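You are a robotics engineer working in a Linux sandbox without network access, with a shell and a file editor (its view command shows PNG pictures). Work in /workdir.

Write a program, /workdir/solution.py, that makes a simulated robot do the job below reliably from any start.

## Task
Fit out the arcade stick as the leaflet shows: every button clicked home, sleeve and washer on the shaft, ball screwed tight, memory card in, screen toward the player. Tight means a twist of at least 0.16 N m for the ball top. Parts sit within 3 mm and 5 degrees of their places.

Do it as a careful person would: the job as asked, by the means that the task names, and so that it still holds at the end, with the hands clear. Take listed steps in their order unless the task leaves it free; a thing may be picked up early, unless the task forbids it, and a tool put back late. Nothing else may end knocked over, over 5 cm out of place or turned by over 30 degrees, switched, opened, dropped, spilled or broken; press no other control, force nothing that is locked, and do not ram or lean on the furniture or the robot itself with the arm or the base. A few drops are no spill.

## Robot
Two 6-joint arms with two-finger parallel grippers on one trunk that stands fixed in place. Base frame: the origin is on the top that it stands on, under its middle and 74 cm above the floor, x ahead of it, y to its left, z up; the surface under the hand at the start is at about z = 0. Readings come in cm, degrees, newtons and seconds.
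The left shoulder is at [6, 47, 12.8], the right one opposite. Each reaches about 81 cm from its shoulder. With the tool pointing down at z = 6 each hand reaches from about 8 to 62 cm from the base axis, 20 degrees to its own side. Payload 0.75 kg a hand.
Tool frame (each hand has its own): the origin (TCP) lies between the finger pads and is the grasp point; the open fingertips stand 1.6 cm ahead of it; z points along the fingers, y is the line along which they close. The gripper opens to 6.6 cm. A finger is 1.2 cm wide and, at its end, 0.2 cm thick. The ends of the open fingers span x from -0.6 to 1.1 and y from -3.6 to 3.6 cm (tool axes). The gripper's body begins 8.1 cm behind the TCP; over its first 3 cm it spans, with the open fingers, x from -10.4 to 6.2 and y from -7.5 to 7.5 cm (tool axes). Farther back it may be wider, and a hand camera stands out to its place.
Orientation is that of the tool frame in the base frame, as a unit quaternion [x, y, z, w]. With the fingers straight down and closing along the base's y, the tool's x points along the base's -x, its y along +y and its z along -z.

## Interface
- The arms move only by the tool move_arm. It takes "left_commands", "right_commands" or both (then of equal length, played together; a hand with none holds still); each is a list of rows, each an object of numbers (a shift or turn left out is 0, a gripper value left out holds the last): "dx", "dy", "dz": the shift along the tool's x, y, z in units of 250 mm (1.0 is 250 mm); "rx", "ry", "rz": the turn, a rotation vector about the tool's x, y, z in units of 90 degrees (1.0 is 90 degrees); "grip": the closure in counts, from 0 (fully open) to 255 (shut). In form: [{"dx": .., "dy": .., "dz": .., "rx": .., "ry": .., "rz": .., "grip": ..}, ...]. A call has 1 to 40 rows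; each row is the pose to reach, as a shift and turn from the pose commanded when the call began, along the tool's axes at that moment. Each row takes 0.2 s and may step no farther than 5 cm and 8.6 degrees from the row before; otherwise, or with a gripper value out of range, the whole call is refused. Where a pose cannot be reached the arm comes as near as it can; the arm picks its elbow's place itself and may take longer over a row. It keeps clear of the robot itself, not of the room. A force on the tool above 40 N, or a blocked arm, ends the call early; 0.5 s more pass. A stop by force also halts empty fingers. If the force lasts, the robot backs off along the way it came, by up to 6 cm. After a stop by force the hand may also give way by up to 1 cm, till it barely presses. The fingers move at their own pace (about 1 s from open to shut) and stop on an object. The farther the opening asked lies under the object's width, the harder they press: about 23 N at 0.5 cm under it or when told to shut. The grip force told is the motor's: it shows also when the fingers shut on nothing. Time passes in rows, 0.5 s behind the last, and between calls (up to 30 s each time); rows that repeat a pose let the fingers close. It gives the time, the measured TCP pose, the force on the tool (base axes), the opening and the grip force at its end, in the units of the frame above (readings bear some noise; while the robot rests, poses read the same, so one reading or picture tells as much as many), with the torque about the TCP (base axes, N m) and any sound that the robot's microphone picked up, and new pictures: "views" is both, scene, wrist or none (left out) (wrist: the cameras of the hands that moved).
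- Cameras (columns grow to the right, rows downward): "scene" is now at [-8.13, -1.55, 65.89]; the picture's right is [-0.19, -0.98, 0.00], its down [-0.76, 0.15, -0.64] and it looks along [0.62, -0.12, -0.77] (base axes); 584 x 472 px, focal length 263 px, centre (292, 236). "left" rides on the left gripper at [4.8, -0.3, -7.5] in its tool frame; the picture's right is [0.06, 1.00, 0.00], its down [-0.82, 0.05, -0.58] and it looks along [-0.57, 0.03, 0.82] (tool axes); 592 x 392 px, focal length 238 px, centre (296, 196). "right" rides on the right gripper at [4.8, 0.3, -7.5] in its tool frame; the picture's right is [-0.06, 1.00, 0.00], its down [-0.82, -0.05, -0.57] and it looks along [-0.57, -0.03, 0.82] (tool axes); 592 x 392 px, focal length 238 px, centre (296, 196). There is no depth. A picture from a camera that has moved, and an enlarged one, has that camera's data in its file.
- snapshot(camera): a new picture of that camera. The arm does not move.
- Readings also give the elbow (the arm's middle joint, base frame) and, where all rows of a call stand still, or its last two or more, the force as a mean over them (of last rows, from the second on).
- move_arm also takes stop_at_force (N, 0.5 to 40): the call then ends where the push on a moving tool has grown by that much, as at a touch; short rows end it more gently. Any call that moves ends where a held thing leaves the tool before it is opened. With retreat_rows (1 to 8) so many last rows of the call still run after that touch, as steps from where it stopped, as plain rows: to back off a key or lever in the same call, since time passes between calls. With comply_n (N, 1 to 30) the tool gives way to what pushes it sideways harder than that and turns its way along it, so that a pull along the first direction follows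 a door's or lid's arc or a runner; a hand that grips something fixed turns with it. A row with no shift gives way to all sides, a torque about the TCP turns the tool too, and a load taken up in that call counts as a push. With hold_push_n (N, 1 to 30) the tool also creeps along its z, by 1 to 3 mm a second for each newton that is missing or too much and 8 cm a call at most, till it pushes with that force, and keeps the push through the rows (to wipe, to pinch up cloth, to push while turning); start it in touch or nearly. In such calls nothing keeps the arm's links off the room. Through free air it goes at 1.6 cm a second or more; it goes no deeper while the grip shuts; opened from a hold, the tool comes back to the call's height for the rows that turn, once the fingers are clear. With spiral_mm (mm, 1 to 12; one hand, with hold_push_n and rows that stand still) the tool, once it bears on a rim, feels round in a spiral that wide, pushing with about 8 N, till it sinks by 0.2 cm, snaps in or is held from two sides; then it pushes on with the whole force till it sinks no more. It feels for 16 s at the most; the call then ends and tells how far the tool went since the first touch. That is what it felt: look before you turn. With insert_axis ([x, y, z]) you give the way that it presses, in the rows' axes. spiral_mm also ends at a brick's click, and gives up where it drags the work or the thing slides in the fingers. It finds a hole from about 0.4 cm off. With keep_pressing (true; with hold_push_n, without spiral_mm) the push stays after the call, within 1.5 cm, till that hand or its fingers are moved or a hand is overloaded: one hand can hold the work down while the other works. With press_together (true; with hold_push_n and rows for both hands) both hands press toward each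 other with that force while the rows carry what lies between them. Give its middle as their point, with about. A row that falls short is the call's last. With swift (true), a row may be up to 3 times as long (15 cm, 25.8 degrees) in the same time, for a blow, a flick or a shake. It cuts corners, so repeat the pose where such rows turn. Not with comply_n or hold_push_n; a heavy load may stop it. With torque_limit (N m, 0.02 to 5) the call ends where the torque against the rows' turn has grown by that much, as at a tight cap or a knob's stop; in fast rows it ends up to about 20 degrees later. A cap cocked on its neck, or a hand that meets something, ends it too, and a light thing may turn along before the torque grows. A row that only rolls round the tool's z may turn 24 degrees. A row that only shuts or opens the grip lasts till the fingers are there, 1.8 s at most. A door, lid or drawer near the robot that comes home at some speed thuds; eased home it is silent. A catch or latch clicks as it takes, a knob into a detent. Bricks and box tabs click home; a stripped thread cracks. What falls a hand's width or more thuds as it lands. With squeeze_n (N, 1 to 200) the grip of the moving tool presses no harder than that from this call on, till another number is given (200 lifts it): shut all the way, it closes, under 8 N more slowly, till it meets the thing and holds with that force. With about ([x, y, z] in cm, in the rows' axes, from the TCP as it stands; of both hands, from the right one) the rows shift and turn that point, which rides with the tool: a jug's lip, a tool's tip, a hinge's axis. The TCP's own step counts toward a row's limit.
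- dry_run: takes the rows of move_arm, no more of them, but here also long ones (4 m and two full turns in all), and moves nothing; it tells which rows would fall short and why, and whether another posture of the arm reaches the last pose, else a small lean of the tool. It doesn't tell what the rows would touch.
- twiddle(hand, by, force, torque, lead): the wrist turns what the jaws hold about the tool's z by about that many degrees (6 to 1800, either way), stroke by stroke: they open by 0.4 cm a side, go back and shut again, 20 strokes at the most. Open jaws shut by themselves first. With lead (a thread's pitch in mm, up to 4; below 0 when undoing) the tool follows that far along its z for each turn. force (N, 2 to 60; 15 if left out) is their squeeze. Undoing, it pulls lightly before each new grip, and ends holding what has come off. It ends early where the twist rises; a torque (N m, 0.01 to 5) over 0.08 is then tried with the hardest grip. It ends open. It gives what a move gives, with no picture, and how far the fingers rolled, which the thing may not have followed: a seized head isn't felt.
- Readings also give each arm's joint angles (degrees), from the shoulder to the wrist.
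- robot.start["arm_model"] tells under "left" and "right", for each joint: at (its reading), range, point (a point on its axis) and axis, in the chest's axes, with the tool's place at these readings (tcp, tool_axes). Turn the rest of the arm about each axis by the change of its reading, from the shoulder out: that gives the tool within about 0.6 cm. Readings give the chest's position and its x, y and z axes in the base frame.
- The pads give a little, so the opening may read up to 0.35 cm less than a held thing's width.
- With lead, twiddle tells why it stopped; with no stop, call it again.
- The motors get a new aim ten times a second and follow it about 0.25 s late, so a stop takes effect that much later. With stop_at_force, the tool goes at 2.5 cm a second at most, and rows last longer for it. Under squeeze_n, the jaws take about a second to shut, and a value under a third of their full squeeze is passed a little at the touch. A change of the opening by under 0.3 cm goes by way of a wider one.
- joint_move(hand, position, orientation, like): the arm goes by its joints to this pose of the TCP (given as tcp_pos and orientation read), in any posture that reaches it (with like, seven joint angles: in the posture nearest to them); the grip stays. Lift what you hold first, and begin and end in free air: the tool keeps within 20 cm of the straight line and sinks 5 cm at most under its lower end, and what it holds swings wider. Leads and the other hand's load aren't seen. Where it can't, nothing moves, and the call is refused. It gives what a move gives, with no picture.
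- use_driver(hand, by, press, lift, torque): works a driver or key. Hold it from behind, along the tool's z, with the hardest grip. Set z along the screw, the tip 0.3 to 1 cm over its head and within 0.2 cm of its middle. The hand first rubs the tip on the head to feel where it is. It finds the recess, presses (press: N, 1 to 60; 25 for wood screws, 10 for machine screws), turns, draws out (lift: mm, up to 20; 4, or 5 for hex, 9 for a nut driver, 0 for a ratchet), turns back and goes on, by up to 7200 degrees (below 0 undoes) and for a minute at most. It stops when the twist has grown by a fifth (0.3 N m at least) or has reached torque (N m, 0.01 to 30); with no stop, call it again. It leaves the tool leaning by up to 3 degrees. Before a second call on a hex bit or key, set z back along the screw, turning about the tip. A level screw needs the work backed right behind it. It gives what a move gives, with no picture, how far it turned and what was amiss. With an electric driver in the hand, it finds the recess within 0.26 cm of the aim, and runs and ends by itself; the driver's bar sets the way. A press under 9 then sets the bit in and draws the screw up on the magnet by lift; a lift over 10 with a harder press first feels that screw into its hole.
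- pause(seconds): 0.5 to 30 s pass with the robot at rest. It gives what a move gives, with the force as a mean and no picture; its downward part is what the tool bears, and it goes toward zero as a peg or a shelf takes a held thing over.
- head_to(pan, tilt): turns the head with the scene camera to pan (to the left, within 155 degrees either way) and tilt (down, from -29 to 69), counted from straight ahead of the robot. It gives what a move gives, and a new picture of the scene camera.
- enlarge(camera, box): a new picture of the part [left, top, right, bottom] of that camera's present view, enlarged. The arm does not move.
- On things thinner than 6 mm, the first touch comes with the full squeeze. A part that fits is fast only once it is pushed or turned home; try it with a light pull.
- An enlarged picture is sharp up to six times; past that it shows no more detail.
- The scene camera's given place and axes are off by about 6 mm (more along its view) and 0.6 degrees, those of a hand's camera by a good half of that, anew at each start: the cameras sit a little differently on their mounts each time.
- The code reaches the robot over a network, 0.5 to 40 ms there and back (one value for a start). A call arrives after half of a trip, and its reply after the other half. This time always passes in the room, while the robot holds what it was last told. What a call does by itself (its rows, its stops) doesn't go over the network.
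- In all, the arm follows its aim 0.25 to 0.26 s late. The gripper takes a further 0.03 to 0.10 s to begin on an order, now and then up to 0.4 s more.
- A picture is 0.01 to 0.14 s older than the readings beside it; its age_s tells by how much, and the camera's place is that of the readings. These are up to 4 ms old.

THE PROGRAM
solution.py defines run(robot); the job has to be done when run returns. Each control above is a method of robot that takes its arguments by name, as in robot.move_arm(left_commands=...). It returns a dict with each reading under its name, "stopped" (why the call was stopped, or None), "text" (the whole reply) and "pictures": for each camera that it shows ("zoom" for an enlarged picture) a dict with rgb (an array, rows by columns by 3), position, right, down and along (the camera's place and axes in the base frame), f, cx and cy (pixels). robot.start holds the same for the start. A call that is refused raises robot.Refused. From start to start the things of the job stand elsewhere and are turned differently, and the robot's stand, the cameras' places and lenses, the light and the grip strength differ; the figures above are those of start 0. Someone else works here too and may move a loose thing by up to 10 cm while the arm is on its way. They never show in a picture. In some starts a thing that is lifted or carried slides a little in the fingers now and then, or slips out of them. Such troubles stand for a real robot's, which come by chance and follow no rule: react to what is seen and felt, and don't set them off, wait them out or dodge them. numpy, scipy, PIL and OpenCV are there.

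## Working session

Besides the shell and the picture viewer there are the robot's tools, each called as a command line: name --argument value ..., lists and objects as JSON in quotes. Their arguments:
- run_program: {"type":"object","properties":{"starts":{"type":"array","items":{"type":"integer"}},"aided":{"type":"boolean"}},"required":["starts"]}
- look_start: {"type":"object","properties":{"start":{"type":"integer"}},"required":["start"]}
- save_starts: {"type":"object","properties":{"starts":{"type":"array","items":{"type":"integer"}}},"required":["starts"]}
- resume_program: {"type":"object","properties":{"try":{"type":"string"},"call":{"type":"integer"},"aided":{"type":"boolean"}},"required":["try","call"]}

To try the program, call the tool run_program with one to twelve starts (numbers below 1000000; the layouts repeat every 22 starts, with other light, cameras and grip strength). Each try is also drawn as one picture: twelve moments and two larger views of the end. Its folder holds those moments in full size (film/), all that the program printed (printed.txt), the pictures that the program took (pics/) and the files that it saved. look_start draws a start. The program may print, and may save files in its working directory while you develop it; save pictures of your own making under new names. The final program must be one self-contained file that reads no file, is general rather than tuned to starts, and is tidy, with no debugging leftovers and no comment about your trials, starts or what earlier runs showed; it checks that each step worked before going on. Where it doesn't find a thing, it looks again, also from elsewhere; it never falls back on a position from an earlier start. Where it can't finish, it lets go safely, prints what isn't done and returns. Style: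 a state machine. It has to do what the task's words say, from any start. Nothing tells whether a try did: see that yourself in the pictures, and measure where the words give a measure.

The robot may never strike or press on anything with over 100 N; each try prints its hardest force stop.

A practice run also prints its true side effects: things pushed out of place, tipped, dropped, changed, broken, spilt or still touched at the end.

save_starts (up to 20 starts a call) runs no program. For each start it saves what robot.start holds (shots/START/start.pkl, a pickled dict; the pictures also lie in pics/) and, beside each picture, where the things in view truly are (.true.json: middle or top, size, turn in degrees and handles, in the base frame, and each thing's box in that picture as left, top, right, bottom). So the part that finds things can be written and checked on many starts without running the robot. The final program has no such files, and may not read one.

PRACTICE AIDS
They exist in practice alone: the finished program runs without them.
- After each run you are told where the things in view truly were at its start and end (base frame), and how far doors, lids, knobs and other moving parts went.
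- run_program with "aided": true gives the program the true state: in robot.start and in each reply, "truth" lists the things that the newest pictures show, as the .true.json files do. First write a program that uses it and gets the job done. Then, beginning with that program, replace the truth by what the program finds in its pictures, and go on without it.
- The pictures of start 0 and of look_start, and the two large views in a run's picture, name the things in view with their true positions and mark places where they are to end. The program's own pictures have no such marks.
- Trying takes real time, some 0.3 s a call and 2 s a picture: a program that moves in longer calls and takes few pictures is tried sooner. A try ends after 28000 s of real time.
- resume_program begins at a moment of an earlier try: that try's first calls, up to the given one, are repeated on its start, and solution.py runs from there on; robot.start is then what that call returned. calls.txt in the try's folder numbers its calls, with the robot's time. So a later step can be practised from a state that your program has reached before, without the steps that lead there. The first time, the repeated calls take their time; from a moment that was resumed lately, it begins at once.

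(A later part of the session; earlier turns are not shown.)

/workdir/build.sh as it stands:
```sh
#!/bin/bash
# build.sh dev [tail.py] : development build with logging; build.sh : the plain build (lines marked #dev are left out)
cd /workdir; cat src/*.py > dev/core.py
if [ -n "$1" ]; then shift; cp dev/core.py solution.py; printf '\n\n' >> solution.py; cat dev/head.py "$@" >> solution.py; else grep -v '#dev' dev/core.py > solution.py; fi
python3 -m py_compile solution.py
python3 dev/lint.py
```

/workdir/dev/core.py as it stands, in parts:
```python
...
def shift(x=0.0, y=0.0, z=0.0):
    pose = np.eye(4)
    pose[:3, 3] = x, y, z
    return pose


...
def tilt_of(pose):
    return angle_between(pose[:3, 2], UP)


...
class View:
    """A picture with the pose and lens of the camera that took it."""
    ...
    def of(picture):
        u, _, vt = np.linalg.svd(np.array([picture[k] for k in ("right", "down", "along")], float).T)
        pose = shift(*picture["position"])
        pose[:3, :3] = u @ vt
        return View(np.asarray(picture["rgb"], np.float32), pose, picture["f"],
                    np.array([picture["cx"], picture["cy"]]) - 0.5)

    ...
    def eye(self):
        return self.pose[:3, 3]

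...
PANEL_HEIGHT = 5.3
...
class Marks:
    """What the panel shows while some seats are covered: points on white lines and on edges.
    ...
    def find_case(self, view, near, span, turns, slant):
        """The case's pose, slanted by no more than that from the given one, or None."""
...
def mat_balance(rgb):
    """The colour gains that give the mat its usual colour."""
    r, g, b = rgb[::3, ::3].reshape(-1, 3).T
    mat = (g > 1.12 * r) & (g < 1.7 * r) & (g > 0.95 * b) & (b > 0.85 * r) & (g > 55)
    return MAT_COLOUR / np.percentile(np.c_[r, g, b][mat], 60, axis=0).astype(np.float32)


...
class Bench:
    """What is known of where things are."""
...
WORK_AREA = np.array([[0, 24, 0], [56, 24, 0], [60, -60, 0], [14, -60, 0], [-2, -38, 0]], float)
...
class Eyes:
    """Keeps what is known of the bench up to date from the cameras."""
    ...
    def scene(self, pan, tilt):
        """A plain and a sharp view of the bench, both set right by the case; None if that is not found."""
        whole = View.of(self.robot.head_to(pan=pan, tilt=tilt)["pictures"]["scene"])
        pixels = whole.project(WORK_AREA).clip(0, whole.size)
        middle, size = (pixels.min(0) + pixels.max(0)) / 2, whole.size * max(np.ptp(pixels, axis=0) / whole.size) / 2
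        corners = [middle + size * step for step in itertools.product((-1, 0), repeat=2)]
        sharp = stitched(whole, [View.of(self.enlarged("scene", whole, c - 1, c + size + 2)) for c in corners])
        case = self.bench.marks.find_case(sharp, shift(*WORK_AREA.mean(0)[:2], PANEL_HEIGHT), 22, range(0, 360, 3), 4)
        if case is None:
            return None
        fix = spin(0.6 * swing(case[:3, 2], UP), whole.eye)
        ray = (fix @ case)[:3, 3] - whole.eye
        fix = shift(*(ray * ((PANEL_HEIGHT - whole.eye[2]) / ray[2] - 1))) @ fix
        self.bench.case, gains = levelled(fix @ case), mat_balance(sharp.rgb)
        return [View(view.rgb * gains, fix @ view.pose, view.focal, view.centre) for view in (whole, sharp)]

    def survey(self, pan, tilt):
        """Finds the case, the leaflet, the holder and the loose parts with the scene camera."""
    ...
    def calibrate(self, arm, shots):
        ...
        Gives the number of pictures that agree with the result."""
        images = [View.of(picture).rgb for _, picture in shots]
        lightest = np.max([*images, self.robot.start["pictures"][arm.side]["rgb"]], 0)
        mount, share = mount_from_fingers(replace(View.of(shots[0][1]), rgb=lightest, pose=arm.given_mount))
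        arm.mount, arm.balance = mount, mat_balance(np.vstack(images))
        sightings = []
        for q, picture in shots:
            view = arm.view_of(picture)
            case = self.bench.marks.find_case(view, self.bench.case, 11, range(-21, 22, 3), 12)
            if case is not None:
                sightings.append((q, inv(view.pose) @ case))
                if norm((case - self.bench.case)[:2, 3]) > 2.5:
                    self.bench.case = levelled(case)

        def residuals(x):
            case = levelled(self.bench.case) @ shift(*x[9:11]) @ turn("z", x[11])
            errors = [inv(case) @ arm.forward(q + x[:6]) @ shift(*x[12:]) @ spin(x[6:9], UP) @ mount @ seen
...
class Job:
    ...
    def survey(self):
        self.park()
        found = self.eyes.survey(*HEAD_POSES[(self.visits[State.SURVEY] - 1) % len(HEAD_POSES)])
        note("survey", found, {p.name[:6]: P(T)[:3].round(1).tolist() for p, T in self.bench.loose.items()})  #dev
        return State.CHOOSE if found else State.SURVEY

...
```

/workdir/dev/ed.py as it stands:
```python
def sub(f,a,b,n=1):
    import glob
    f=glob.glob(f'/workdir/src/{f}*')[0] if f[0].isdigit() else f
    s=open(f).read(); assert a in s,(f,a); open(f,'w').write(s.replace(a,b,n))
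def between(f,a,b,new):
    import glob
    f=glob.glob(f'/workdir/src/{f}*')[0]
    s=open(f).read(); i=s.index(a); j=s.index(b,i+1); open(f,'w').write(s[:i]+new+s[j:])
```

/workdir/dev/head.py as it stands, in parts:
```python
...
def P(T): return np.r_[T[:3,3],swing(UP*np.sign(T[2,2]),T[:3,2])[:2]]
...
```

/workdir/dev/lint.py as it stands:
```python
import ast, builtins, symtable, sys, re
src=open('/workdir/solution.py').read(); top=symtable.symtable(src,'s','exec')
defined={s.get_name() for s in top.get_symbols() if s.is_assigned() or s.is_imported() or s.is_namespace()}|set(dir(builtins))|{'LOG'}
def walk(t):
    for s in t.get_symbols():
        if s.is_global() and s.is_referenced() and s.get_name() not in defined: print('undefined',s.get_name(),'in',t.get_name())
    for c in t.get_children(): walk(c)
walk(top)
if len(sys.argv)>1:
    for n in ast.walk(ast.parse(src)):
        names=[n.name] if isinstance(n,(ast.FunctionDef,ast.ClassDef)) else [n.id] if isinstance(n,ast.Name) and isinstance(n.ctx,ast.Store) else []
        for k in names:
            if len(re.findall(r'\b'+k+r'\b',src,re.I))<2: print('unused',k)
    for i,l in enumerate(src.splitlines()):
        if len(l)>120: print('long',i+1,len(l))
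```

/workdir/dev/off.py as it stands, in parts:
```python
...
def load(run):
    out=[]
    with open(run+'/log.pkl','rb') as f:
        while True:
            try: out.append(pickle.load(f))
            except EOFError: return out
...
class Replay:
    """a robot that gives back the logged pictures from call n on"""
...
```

View /tmp/m1.png

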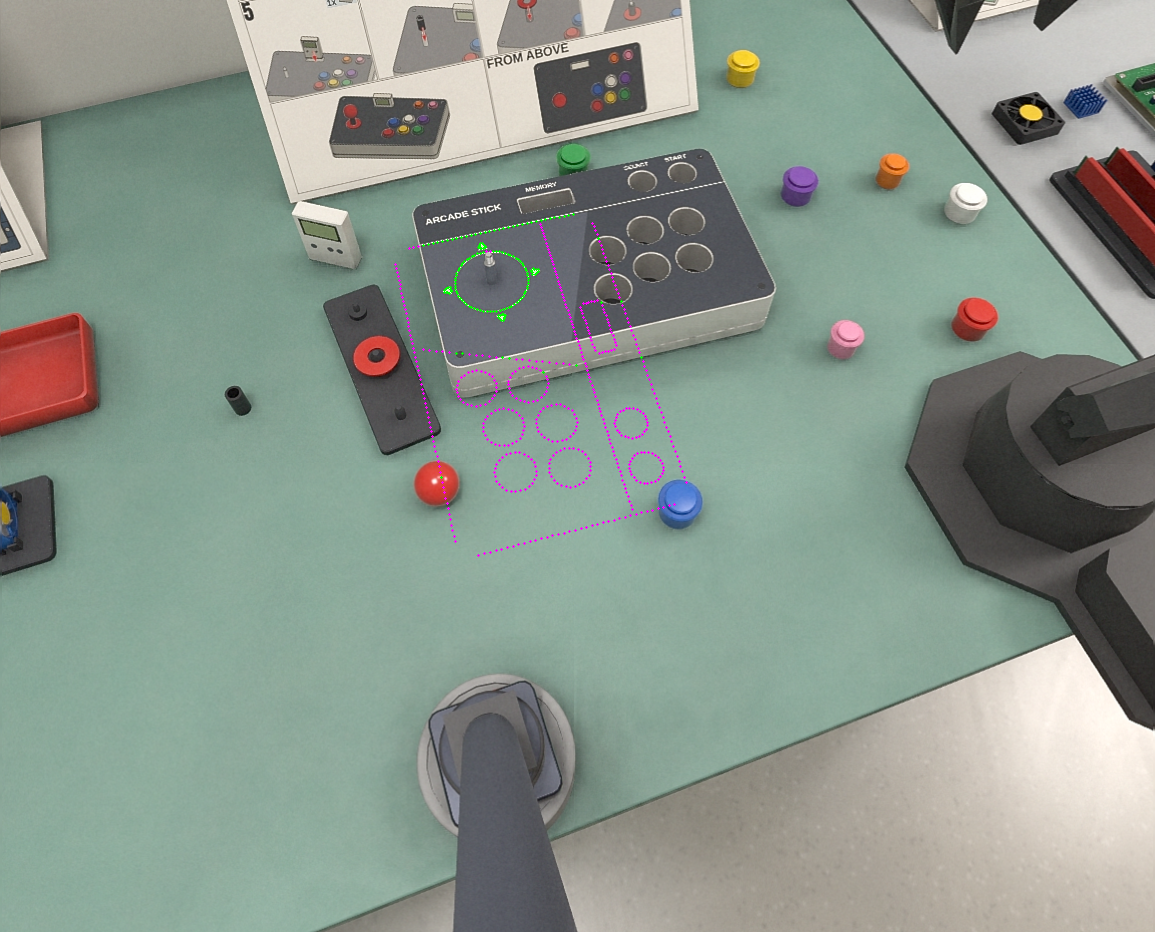

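save_starts --starts '[2200,2201,2202,2203,2204,2205,2206,2207,2208,2209,2210,2222,2223,2224,2225,2226,2227,2228,2229,2230]'

```text
shots/2200: start.pkl, pics/000_scene.true.json, pics/000_right.true.json, pics/000_left.true.json
shots/2201: start.pkl, pics/000_scene.true.json, pics/000_right.true.json, pics/000_left.true.json
shots/2202: start.pkl, pics/000_scene.true.json, pics/000_right.true.json, pics/000_left.true.json
shots/2203: start.pkl, pics/000_scene.true.json, pics/000_right.true.json, pics/000_left.true.json
shots/2204: start.pkl, pics/000_scene.true.json, pics/000_right.true.json, pics/000_left.true.json
shots/2205: start.pkl, pics/000_scene.true.json, pics/000_right.true.json, pics/000_left.true.json
shots/2206: start.pkl, pics/000_scene.true.json, pics/000_right.true.json, pics/000_left.true.json
shots/2207: start.pkl, pics/000_scene.true.json, pics/000_right.true.json, pics/000_left.true.json
shots/2208: start.pkl, pics/000_scene.true.json, pics/000_right.true.json, pics/000_left.true.json
shots/2209: start.pkl, pics/000_scene.true.json, pics/000_right.true.json, pics/000_left.true.json
shots/2210: start.pkl, pics/000_scene.true.json, pics/000_right.true.json, pics/000_left.true.json
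shots/2222: start.pkl, pics/000_scene.true.json, pics/000_right.true.json, pics/000_left.true.json
shots/2223: start.pkl, pics/000_scene.true.json, pics/000_right.true.json, pics/000_left.true.json
shots/2224: start.pkl, pics/000_scene.true.json, pics/000_right.true.json, pics/000_left.true.json
shots/2225: start.pkl, pics/000_scene.true.json, pics/000_right.true.json, pics/000_left.true.json
shots/2226: start.pkl, pics/000_scene.true.json, pics/000_right.true.json, pics/000_left.true.json
shots/2227: start.pkl, pics/000_scene.true.json, pics/000_right.true.json, pics/000_left.true.json
shots/2228: start.pkl, pics/000_scene.true.json, pics/000_right.true.json, pics/000_left.true.json
shots/2229: start.pkl, pics/000_scene.true.json, pics/000_right.true.json, pics/000_left.true.json
shots/2230: start.pkl, pics/000_scene.true.json, pics/000_right.true.json, pics/000_left.true.json
```

save_starts --starts '[2231,2232,2244,2245,2246,2247,2248,2249,2250,2251,2252,2253,2254,2266,2267,2268,2269,2270,2271,2272]'

```text
shots/2231: start.pkl, pics/000_scene.true.json, pics/000_right.true.json, pics/000_left.true.json
shots/2232: start.pkl, pics/000_scene.true.json, pics/000_right.true.json, pics/000_left.true.json
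shots/2244: start.pkl, pics/000_scene.true.json, pics/000_right.true.json, pics/000_left.true.json
shots/2245: start.pkl, pics/000_scene.true.json, pics/000_right.true.json, pics/000_left.true.json
shots/2246: start.pkl, pics/000_scene.true.json, pics/000_right.true.json, pics/000_left.true.json
shots/2247: start.pkl, pics/000_scene.true.json, pics/000_right.true.json, pics/000_left.true.json
shots/2248: start.pkl, pics/000_scene.true.json, pics/000_right.true.json, pics/000_left.true.json
shots/2249: start.pkl, pics/000_scene.true.json, pics/000_right.true.json, pics/000_left.true.json
shots/2250: start.pkl, pics/000_scene.true.json, pics/000_right.true.json, pics/000_left.true.json
shots/2251: start.pkl, pics/000_scene.true.json, pics/000_right.true.json, pics/000_left.true.json
shots/2252: start.pkl, pics/000_scene.true.json, pics/000_right.true.json, pics/000_left.true.json
shots/2253: start.pkl, pics/000_scene.true.json, pics/000_right.true.json, pics/000_left.true.json
shots/2254: start.pkl, pics/000_scene.true.json, pics/000_right.true.json, pics/000_left.true.json
shots/2266: start.pkl, pics/000_scene.true.json, pics/000_right.true.json, pics/000_left.true.json
shots/2267: start.pkl, pics/000_scene.true.json, pics/000_right.true.json, pics/000_left.true.json
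shots/2268: start.pkl, pics/000_scene.true.json, pics/000_right.true.json, pics/000_left.true.json
shots/2269: start.pkl, pics/000_scene.true.json, pics/000_right.true.json, pics/000_left.true.json
shots/2270: start.pkl, pics/000_scene.true.json, pics/000_right.true.json, pics/000_left.true.json
shots/2271: start.pkl, pics/000_scene.true.json, pics/000_right.true.json, pics/000_left.true.json
shots/2272: start.pkl, pics/000_scene.true.json, pics/000_right.true.json, pics/000_left.true.json
```

save_starts --starts '[2273,2274,2275,2276,2288,2289,2290,2291,2292,2293,2294,2295,2296,2297,2298,2310,2311,2312,2313,2314]'

```text
shots/2273: start.pkl, pics/000_scene.true.json, pics/000_right.true.json, pics/000_left.true.json
shots/2274: start.pkl, pics/000_scene.true.json, pics/000_right.true.json, pics/000_left.true.json
shots/2275: start.pkl, pics/000_scene.true.json, pics/000_right.true.json, pics/000_left.true.json
shots/2276: start.pkl, pics/000_scene.true.json, pics/000_right.true.json, pics/000_left.true.json
shots/2288: start.pkl, pics/000_scene.true.json, pics/000_right.true.json, pics/000_left.true.json
shots/2289: start.pkl, pics/000_scene.true.json, pics/000_right.true.json, pics/000_left.true.json
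shots/2290: start.pkl, pics/000_scene.true.json, pics/000_right.true.json, pics/000_left.true.json
shots/2291: start.pkl, pics/000_scene.true.json, pics/000_right.true.json, pics/000_left.true.json
shots/2292: start.pkl, pics/000_scene.true.json, pics/000_right.true.json, pics/000_left.true.json
shots/2293: start.pkl, pics/000_scene.true.json, pics/000_right.true.json, pics/000_left.true.json
shots/2294: start.pkl, pics/000_scene.true.json, pics/000_right.true.json, pics/000_left.true.json
shots/2295: start.pkl, pics/000_scene.true.json, pics/000_right.true.json, pics/000_left.true.json
shots/2296: start.pkl, pics/000_scene.true.json, pics/000_right.true.json, pics/000_left.true.json
shots/2297: start.pkl, pics/000_scene.true.json, pics/000_right.true.json, pics/000_left.true.json
shots/2298: start.pkl, pics/000_scene.true.json, pics/000_right.true.json, pics/000_left.true.json
shots/2310: start.pkl, pics/000_scene.true.json, pics/000_right.true.json, pics/000_left.true.json
shots/2311: start.pkl, pics/000_scene.true.json, pics/000_right.true.json, pics/000_left.true.json
shots/2312: start.pkl, pics/000_scene.true.json, pics/000_right.true.json, pics/000_left.true.json
shots/2313: start.pkl, pics/000_scene.true.json, pics/000_right.true.json, pics/000_left.true.json
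shots/2314: start.pkl, pics/000_scene.true.json, pics/000_right.true.json, pics/000_left.true.json
```

```bash
cd /workdir && cat > dev/chk_shots.py <<'EOF'
from off import *
from multiprocessing import Pool
cv2.setNumThreads(1)
def job(d):
    s=pickle.load(open(d+'/start.pkl','rb')); v=View.of(s['pictures']['scene'])
    T=json.load(open(d+'/pics/000_scene.true.json')); T=T if isinstance(T,list) else T['things']
    t=[x for x in T if 'case' in x['name']][0]; c0=np.array(t.get('centre',t.get('middle')))
    v2=View(cv2.resize(v.rgb,None,fx=2,fy=2,interpolation=cv2.INTER_CUBIC),v.pose,v.focal*2,(v.centre+.5)*2-.5)
    M=Marks(); c=M.find_case(v2,shift(*WORK_AREA.mean(0)[:2],PANEL_HEIGHT),22,range(0,360,3),15)
    if c is None: return d,None
    ray=c[:3,3]-v.eye; e=v.eye+ray*(PANEL_HEIGHT-v.eye[2])/ray[2]
    return d,np.r_[c[2,3]-PANEL_HEIGHT,tilt_of(c),(c[:3,3]-c0)[:2],(e-c0)[:2],M.count,v.eye[2],mat_balance(v.rgb)]
with Pool() as P_: R=P_.map(job,sorted(glob.glob('shots/*')))
print([d for d,r in R if r is None]); A=np.array([r for d,r in R if r is not None])
for f in (np.mean,np.std,np.min,np.max): print(f(A,0))
EOF
./py dev/chk_shots.py
```

```text
[]
[ -0.25   0.43   0.19   0.11   0.03   0.16 471.61  64.87   0.89   0.89   0.88]
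[ 0.72  0.23  0.54  0.47  0.67  0.47 44.84  0.55  0.11  0.1   0.11]
[ -1.81   0.03  -0.86  -0.83  -1.63  -0.94 320.    63.79   0.66   0.67   0.67]
[  1.61   1.05   1.41   1.25   1.48   1.27 537.    66.51   1.19   1.12   1.12]
```

```bash
cd /workdir && cat > /tmp/t.py <<'EOF'
import glob,re,numpy as np
np.set_printoptions(suppress=True,precision=2,linewidth=200)
num=lambda s:np.array(list(map(float,re.findall(r'-?\d+\.?\d*',s))))
A={}
for f in sorted(glob.glob('runs/03[1237]*/notes.txt')):
    for l in open(f):
        if ' calib ' in l: A[f.split('_')[1]+l.split()[2]]=np.r_[num(l.split('calib')[1])[:18],num(l.split('res')[1]).max()]
A=np.array(list(A.values())); print(len(A))
for f in (np.mean,np.std,np.min,np.max): print(f(A,0))
EOF
python3 /tmp/t.py; grep -c "case lost" runs/03[123]*/notes.txt | grep -v ":0"
```

```text
59
[ 0.01  0.04 -0.03 -0.06  0.57 -0.54 -0.01  0.01 -0.01  0.02 -0.13 -0.01  0.07  0.01  4.76  0.1  -7.49  0.51  0.02]
[0.57 0.23 0.19 1.95 1.35 2.03 0.22 0.18 0.02 0.4  0.38 0.2  0.03 0.08 0.28 0.27 0.35 0.49 0.01]
[-1.07 -0.52 -0.37 -4.11 -2.53 -4.75 -0.51 -0.41 -0.05 -0.78 -0.82 -0.45  0.   -0.09  4.15 -0.49 -8.15  0.01  0.01]
[ 1.41  0.52  0.24  3.2   2.79  3.08  0.36  0.41  0.03  0.9   0.87  0.37  0.13  0.51  5.47  0.65 -6.74  1.    0.05]
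```

```bash
cd /workdir && cat > /tmp/e.py <<'EOF'
from ed import *
sub('60','22, range(0, 360, 3), 4)','22, range(0, 360, 3), 12)')
sub('60','range(-21, 22, 3), 12)','range(-21, 22, 3), 15)')
EOF
./py /tmp/e.py; ./build.sh dev; grep -h "calib " runs/037*/notes.txt | cut -c1-190; grep -h " survey True" runs/037*/notes.txt | awk -F: '{print NF-1}' | tr '\n' ' '
cat > /tmp/t.py <<'EOF'
from off import *
b=Bench(); E=Eyes(Replay('037_start68',3),b); print(E.survey(0,0)); print({p.name[:6]:P(T)[:3].round(1).tolist() for p,T in b.loose.items()},P(b.leaflet),P(b.holder))
EOF
./py /tmp/t.py
```

```text
13 calib right [ 0.34  0.52 -0.22 -0.21  1.03 -4.71 -0.09  0.02 -0.05  0.36 -0.31 -0.42  0.02  0.08] mount [ 4.44  0.28 -7.67] 1.0 res [0.02 0.01 0.03]
13 calib right [-0.45  0.39 -0.06  0.44  2.08  1.13  0.03  0.08  0.01  0.43  0.03  0.09  0.04  0.03] mount [ 4.76  0.44 -7.53] 0.972972972972973 res [0.01 0.02 0.01]
13 calib right [-0.12  0.    0.15  0.98  1.23  1.14  0.12 -0.02  0.01 -0.    0.03  0.14  0.08  0.02] mount [ 4.74  0.13 -7.41] 1.0 res [0.01 0.02 0.01]
13 calib right [-0.11  0.18 -0.29  1.14  0.23 -2.77  0.12  0.15 -0.03 -0.25 -0.18 -0.21  0.06  0.05] mount [ 5.14  0.25 -7.87] 1.0 res [0.01 0.02 0.03]
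13 calib right [-0.36 -0.27  0.19  3.2  -2.36  3.08 -0.45  0.21  0.03 -0.38  0.19  0.23  0.1   0.09] mount [ 4.94  0.3  -7.73] 1.0 res [0.02 0.02 0.02]
13 calib right [-0.29 -0.09  0.24  1.49  0.   -0.65  0.05 -0.29 -0.01 -0.27 -0.16 -0.06  0.08  0.03] mount [ 4.42  0.35 -7.64] 0.9324324324324325 res [0.01 0.01 0.01]
13 calib right [-1.03  0.05 -0.33  1.62  1.75 -2.09 -0.17  0.41 -0.02 -0.68 -0.7  -0.16  0.09 -0.04] mount [ 5.33  0.65 -8.07] 1.0 res [0.02 0.01 0.03]
13 calib right [ 0.76  0.21 -0.03 -2.96  1.27  1.13  0.03  0.13  0.01  0.66  0.51  0.16  0.    0.51] mount [ 4.76  0.25 -7.57] 1.0 res [0.02 0.02 0.01]
13 calib right [ 0.43  0.06  0.23 -0.17  1.07 -4.75 -0.35  0.18 -0.05  0.13 -0.04 -0.39  0.1   0.07] mount [ 4.81  0.14 -7.5 ] 1.0 res [0.02 0.02 0.01]
13 calib right [ 0.39  0.28 -0.23 -1.6  -0.1  -1.62 -0.05  0.11 -0.02  0.79  0.01 -0.12  0.04 -0.05] mount [ 4.62  0.5  -7.49] 1.0 res [0.02 0.01 0.01]
13 calib right [-0.53 -0.05  0.15  1.52  1.19 -0.58  0.01 -0.05 -0.01 -0.41 -0.31 -0.07  0.09  0.01] mount [ 5.47  0.21 -7.83] 1.0 res [0.02 0.01 0.02]
12 12 12 12 12 12 12 12 12 11 12 True
{'sleeve': [32.4, 11.2, 0.0], 'ball t': [19.7, -2.1, 0.0], 'yellow': [54.3, -45.2, 0.0], 'red bu': [18.6, -50.0, 0.0], 'blue b': [11.6, -19.1, 0.0], 'orange': [36.1, -52.3, 0.0], 'pink b': [20.6, -38.5, 0.0], 'white ': [30.2, -56.7, 0.0], 'purple': [37.5, -43.0, 0.0], 'memory': [45.4, 0.6, 0.0], 'green ': [47.6, -23.7, 0.0], 'washer': [32.4, -0.5, 1.8]} [ 52. -18.   0.   0.   0.] [32.39 -0.5   0.   -0.    0.  ]
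```

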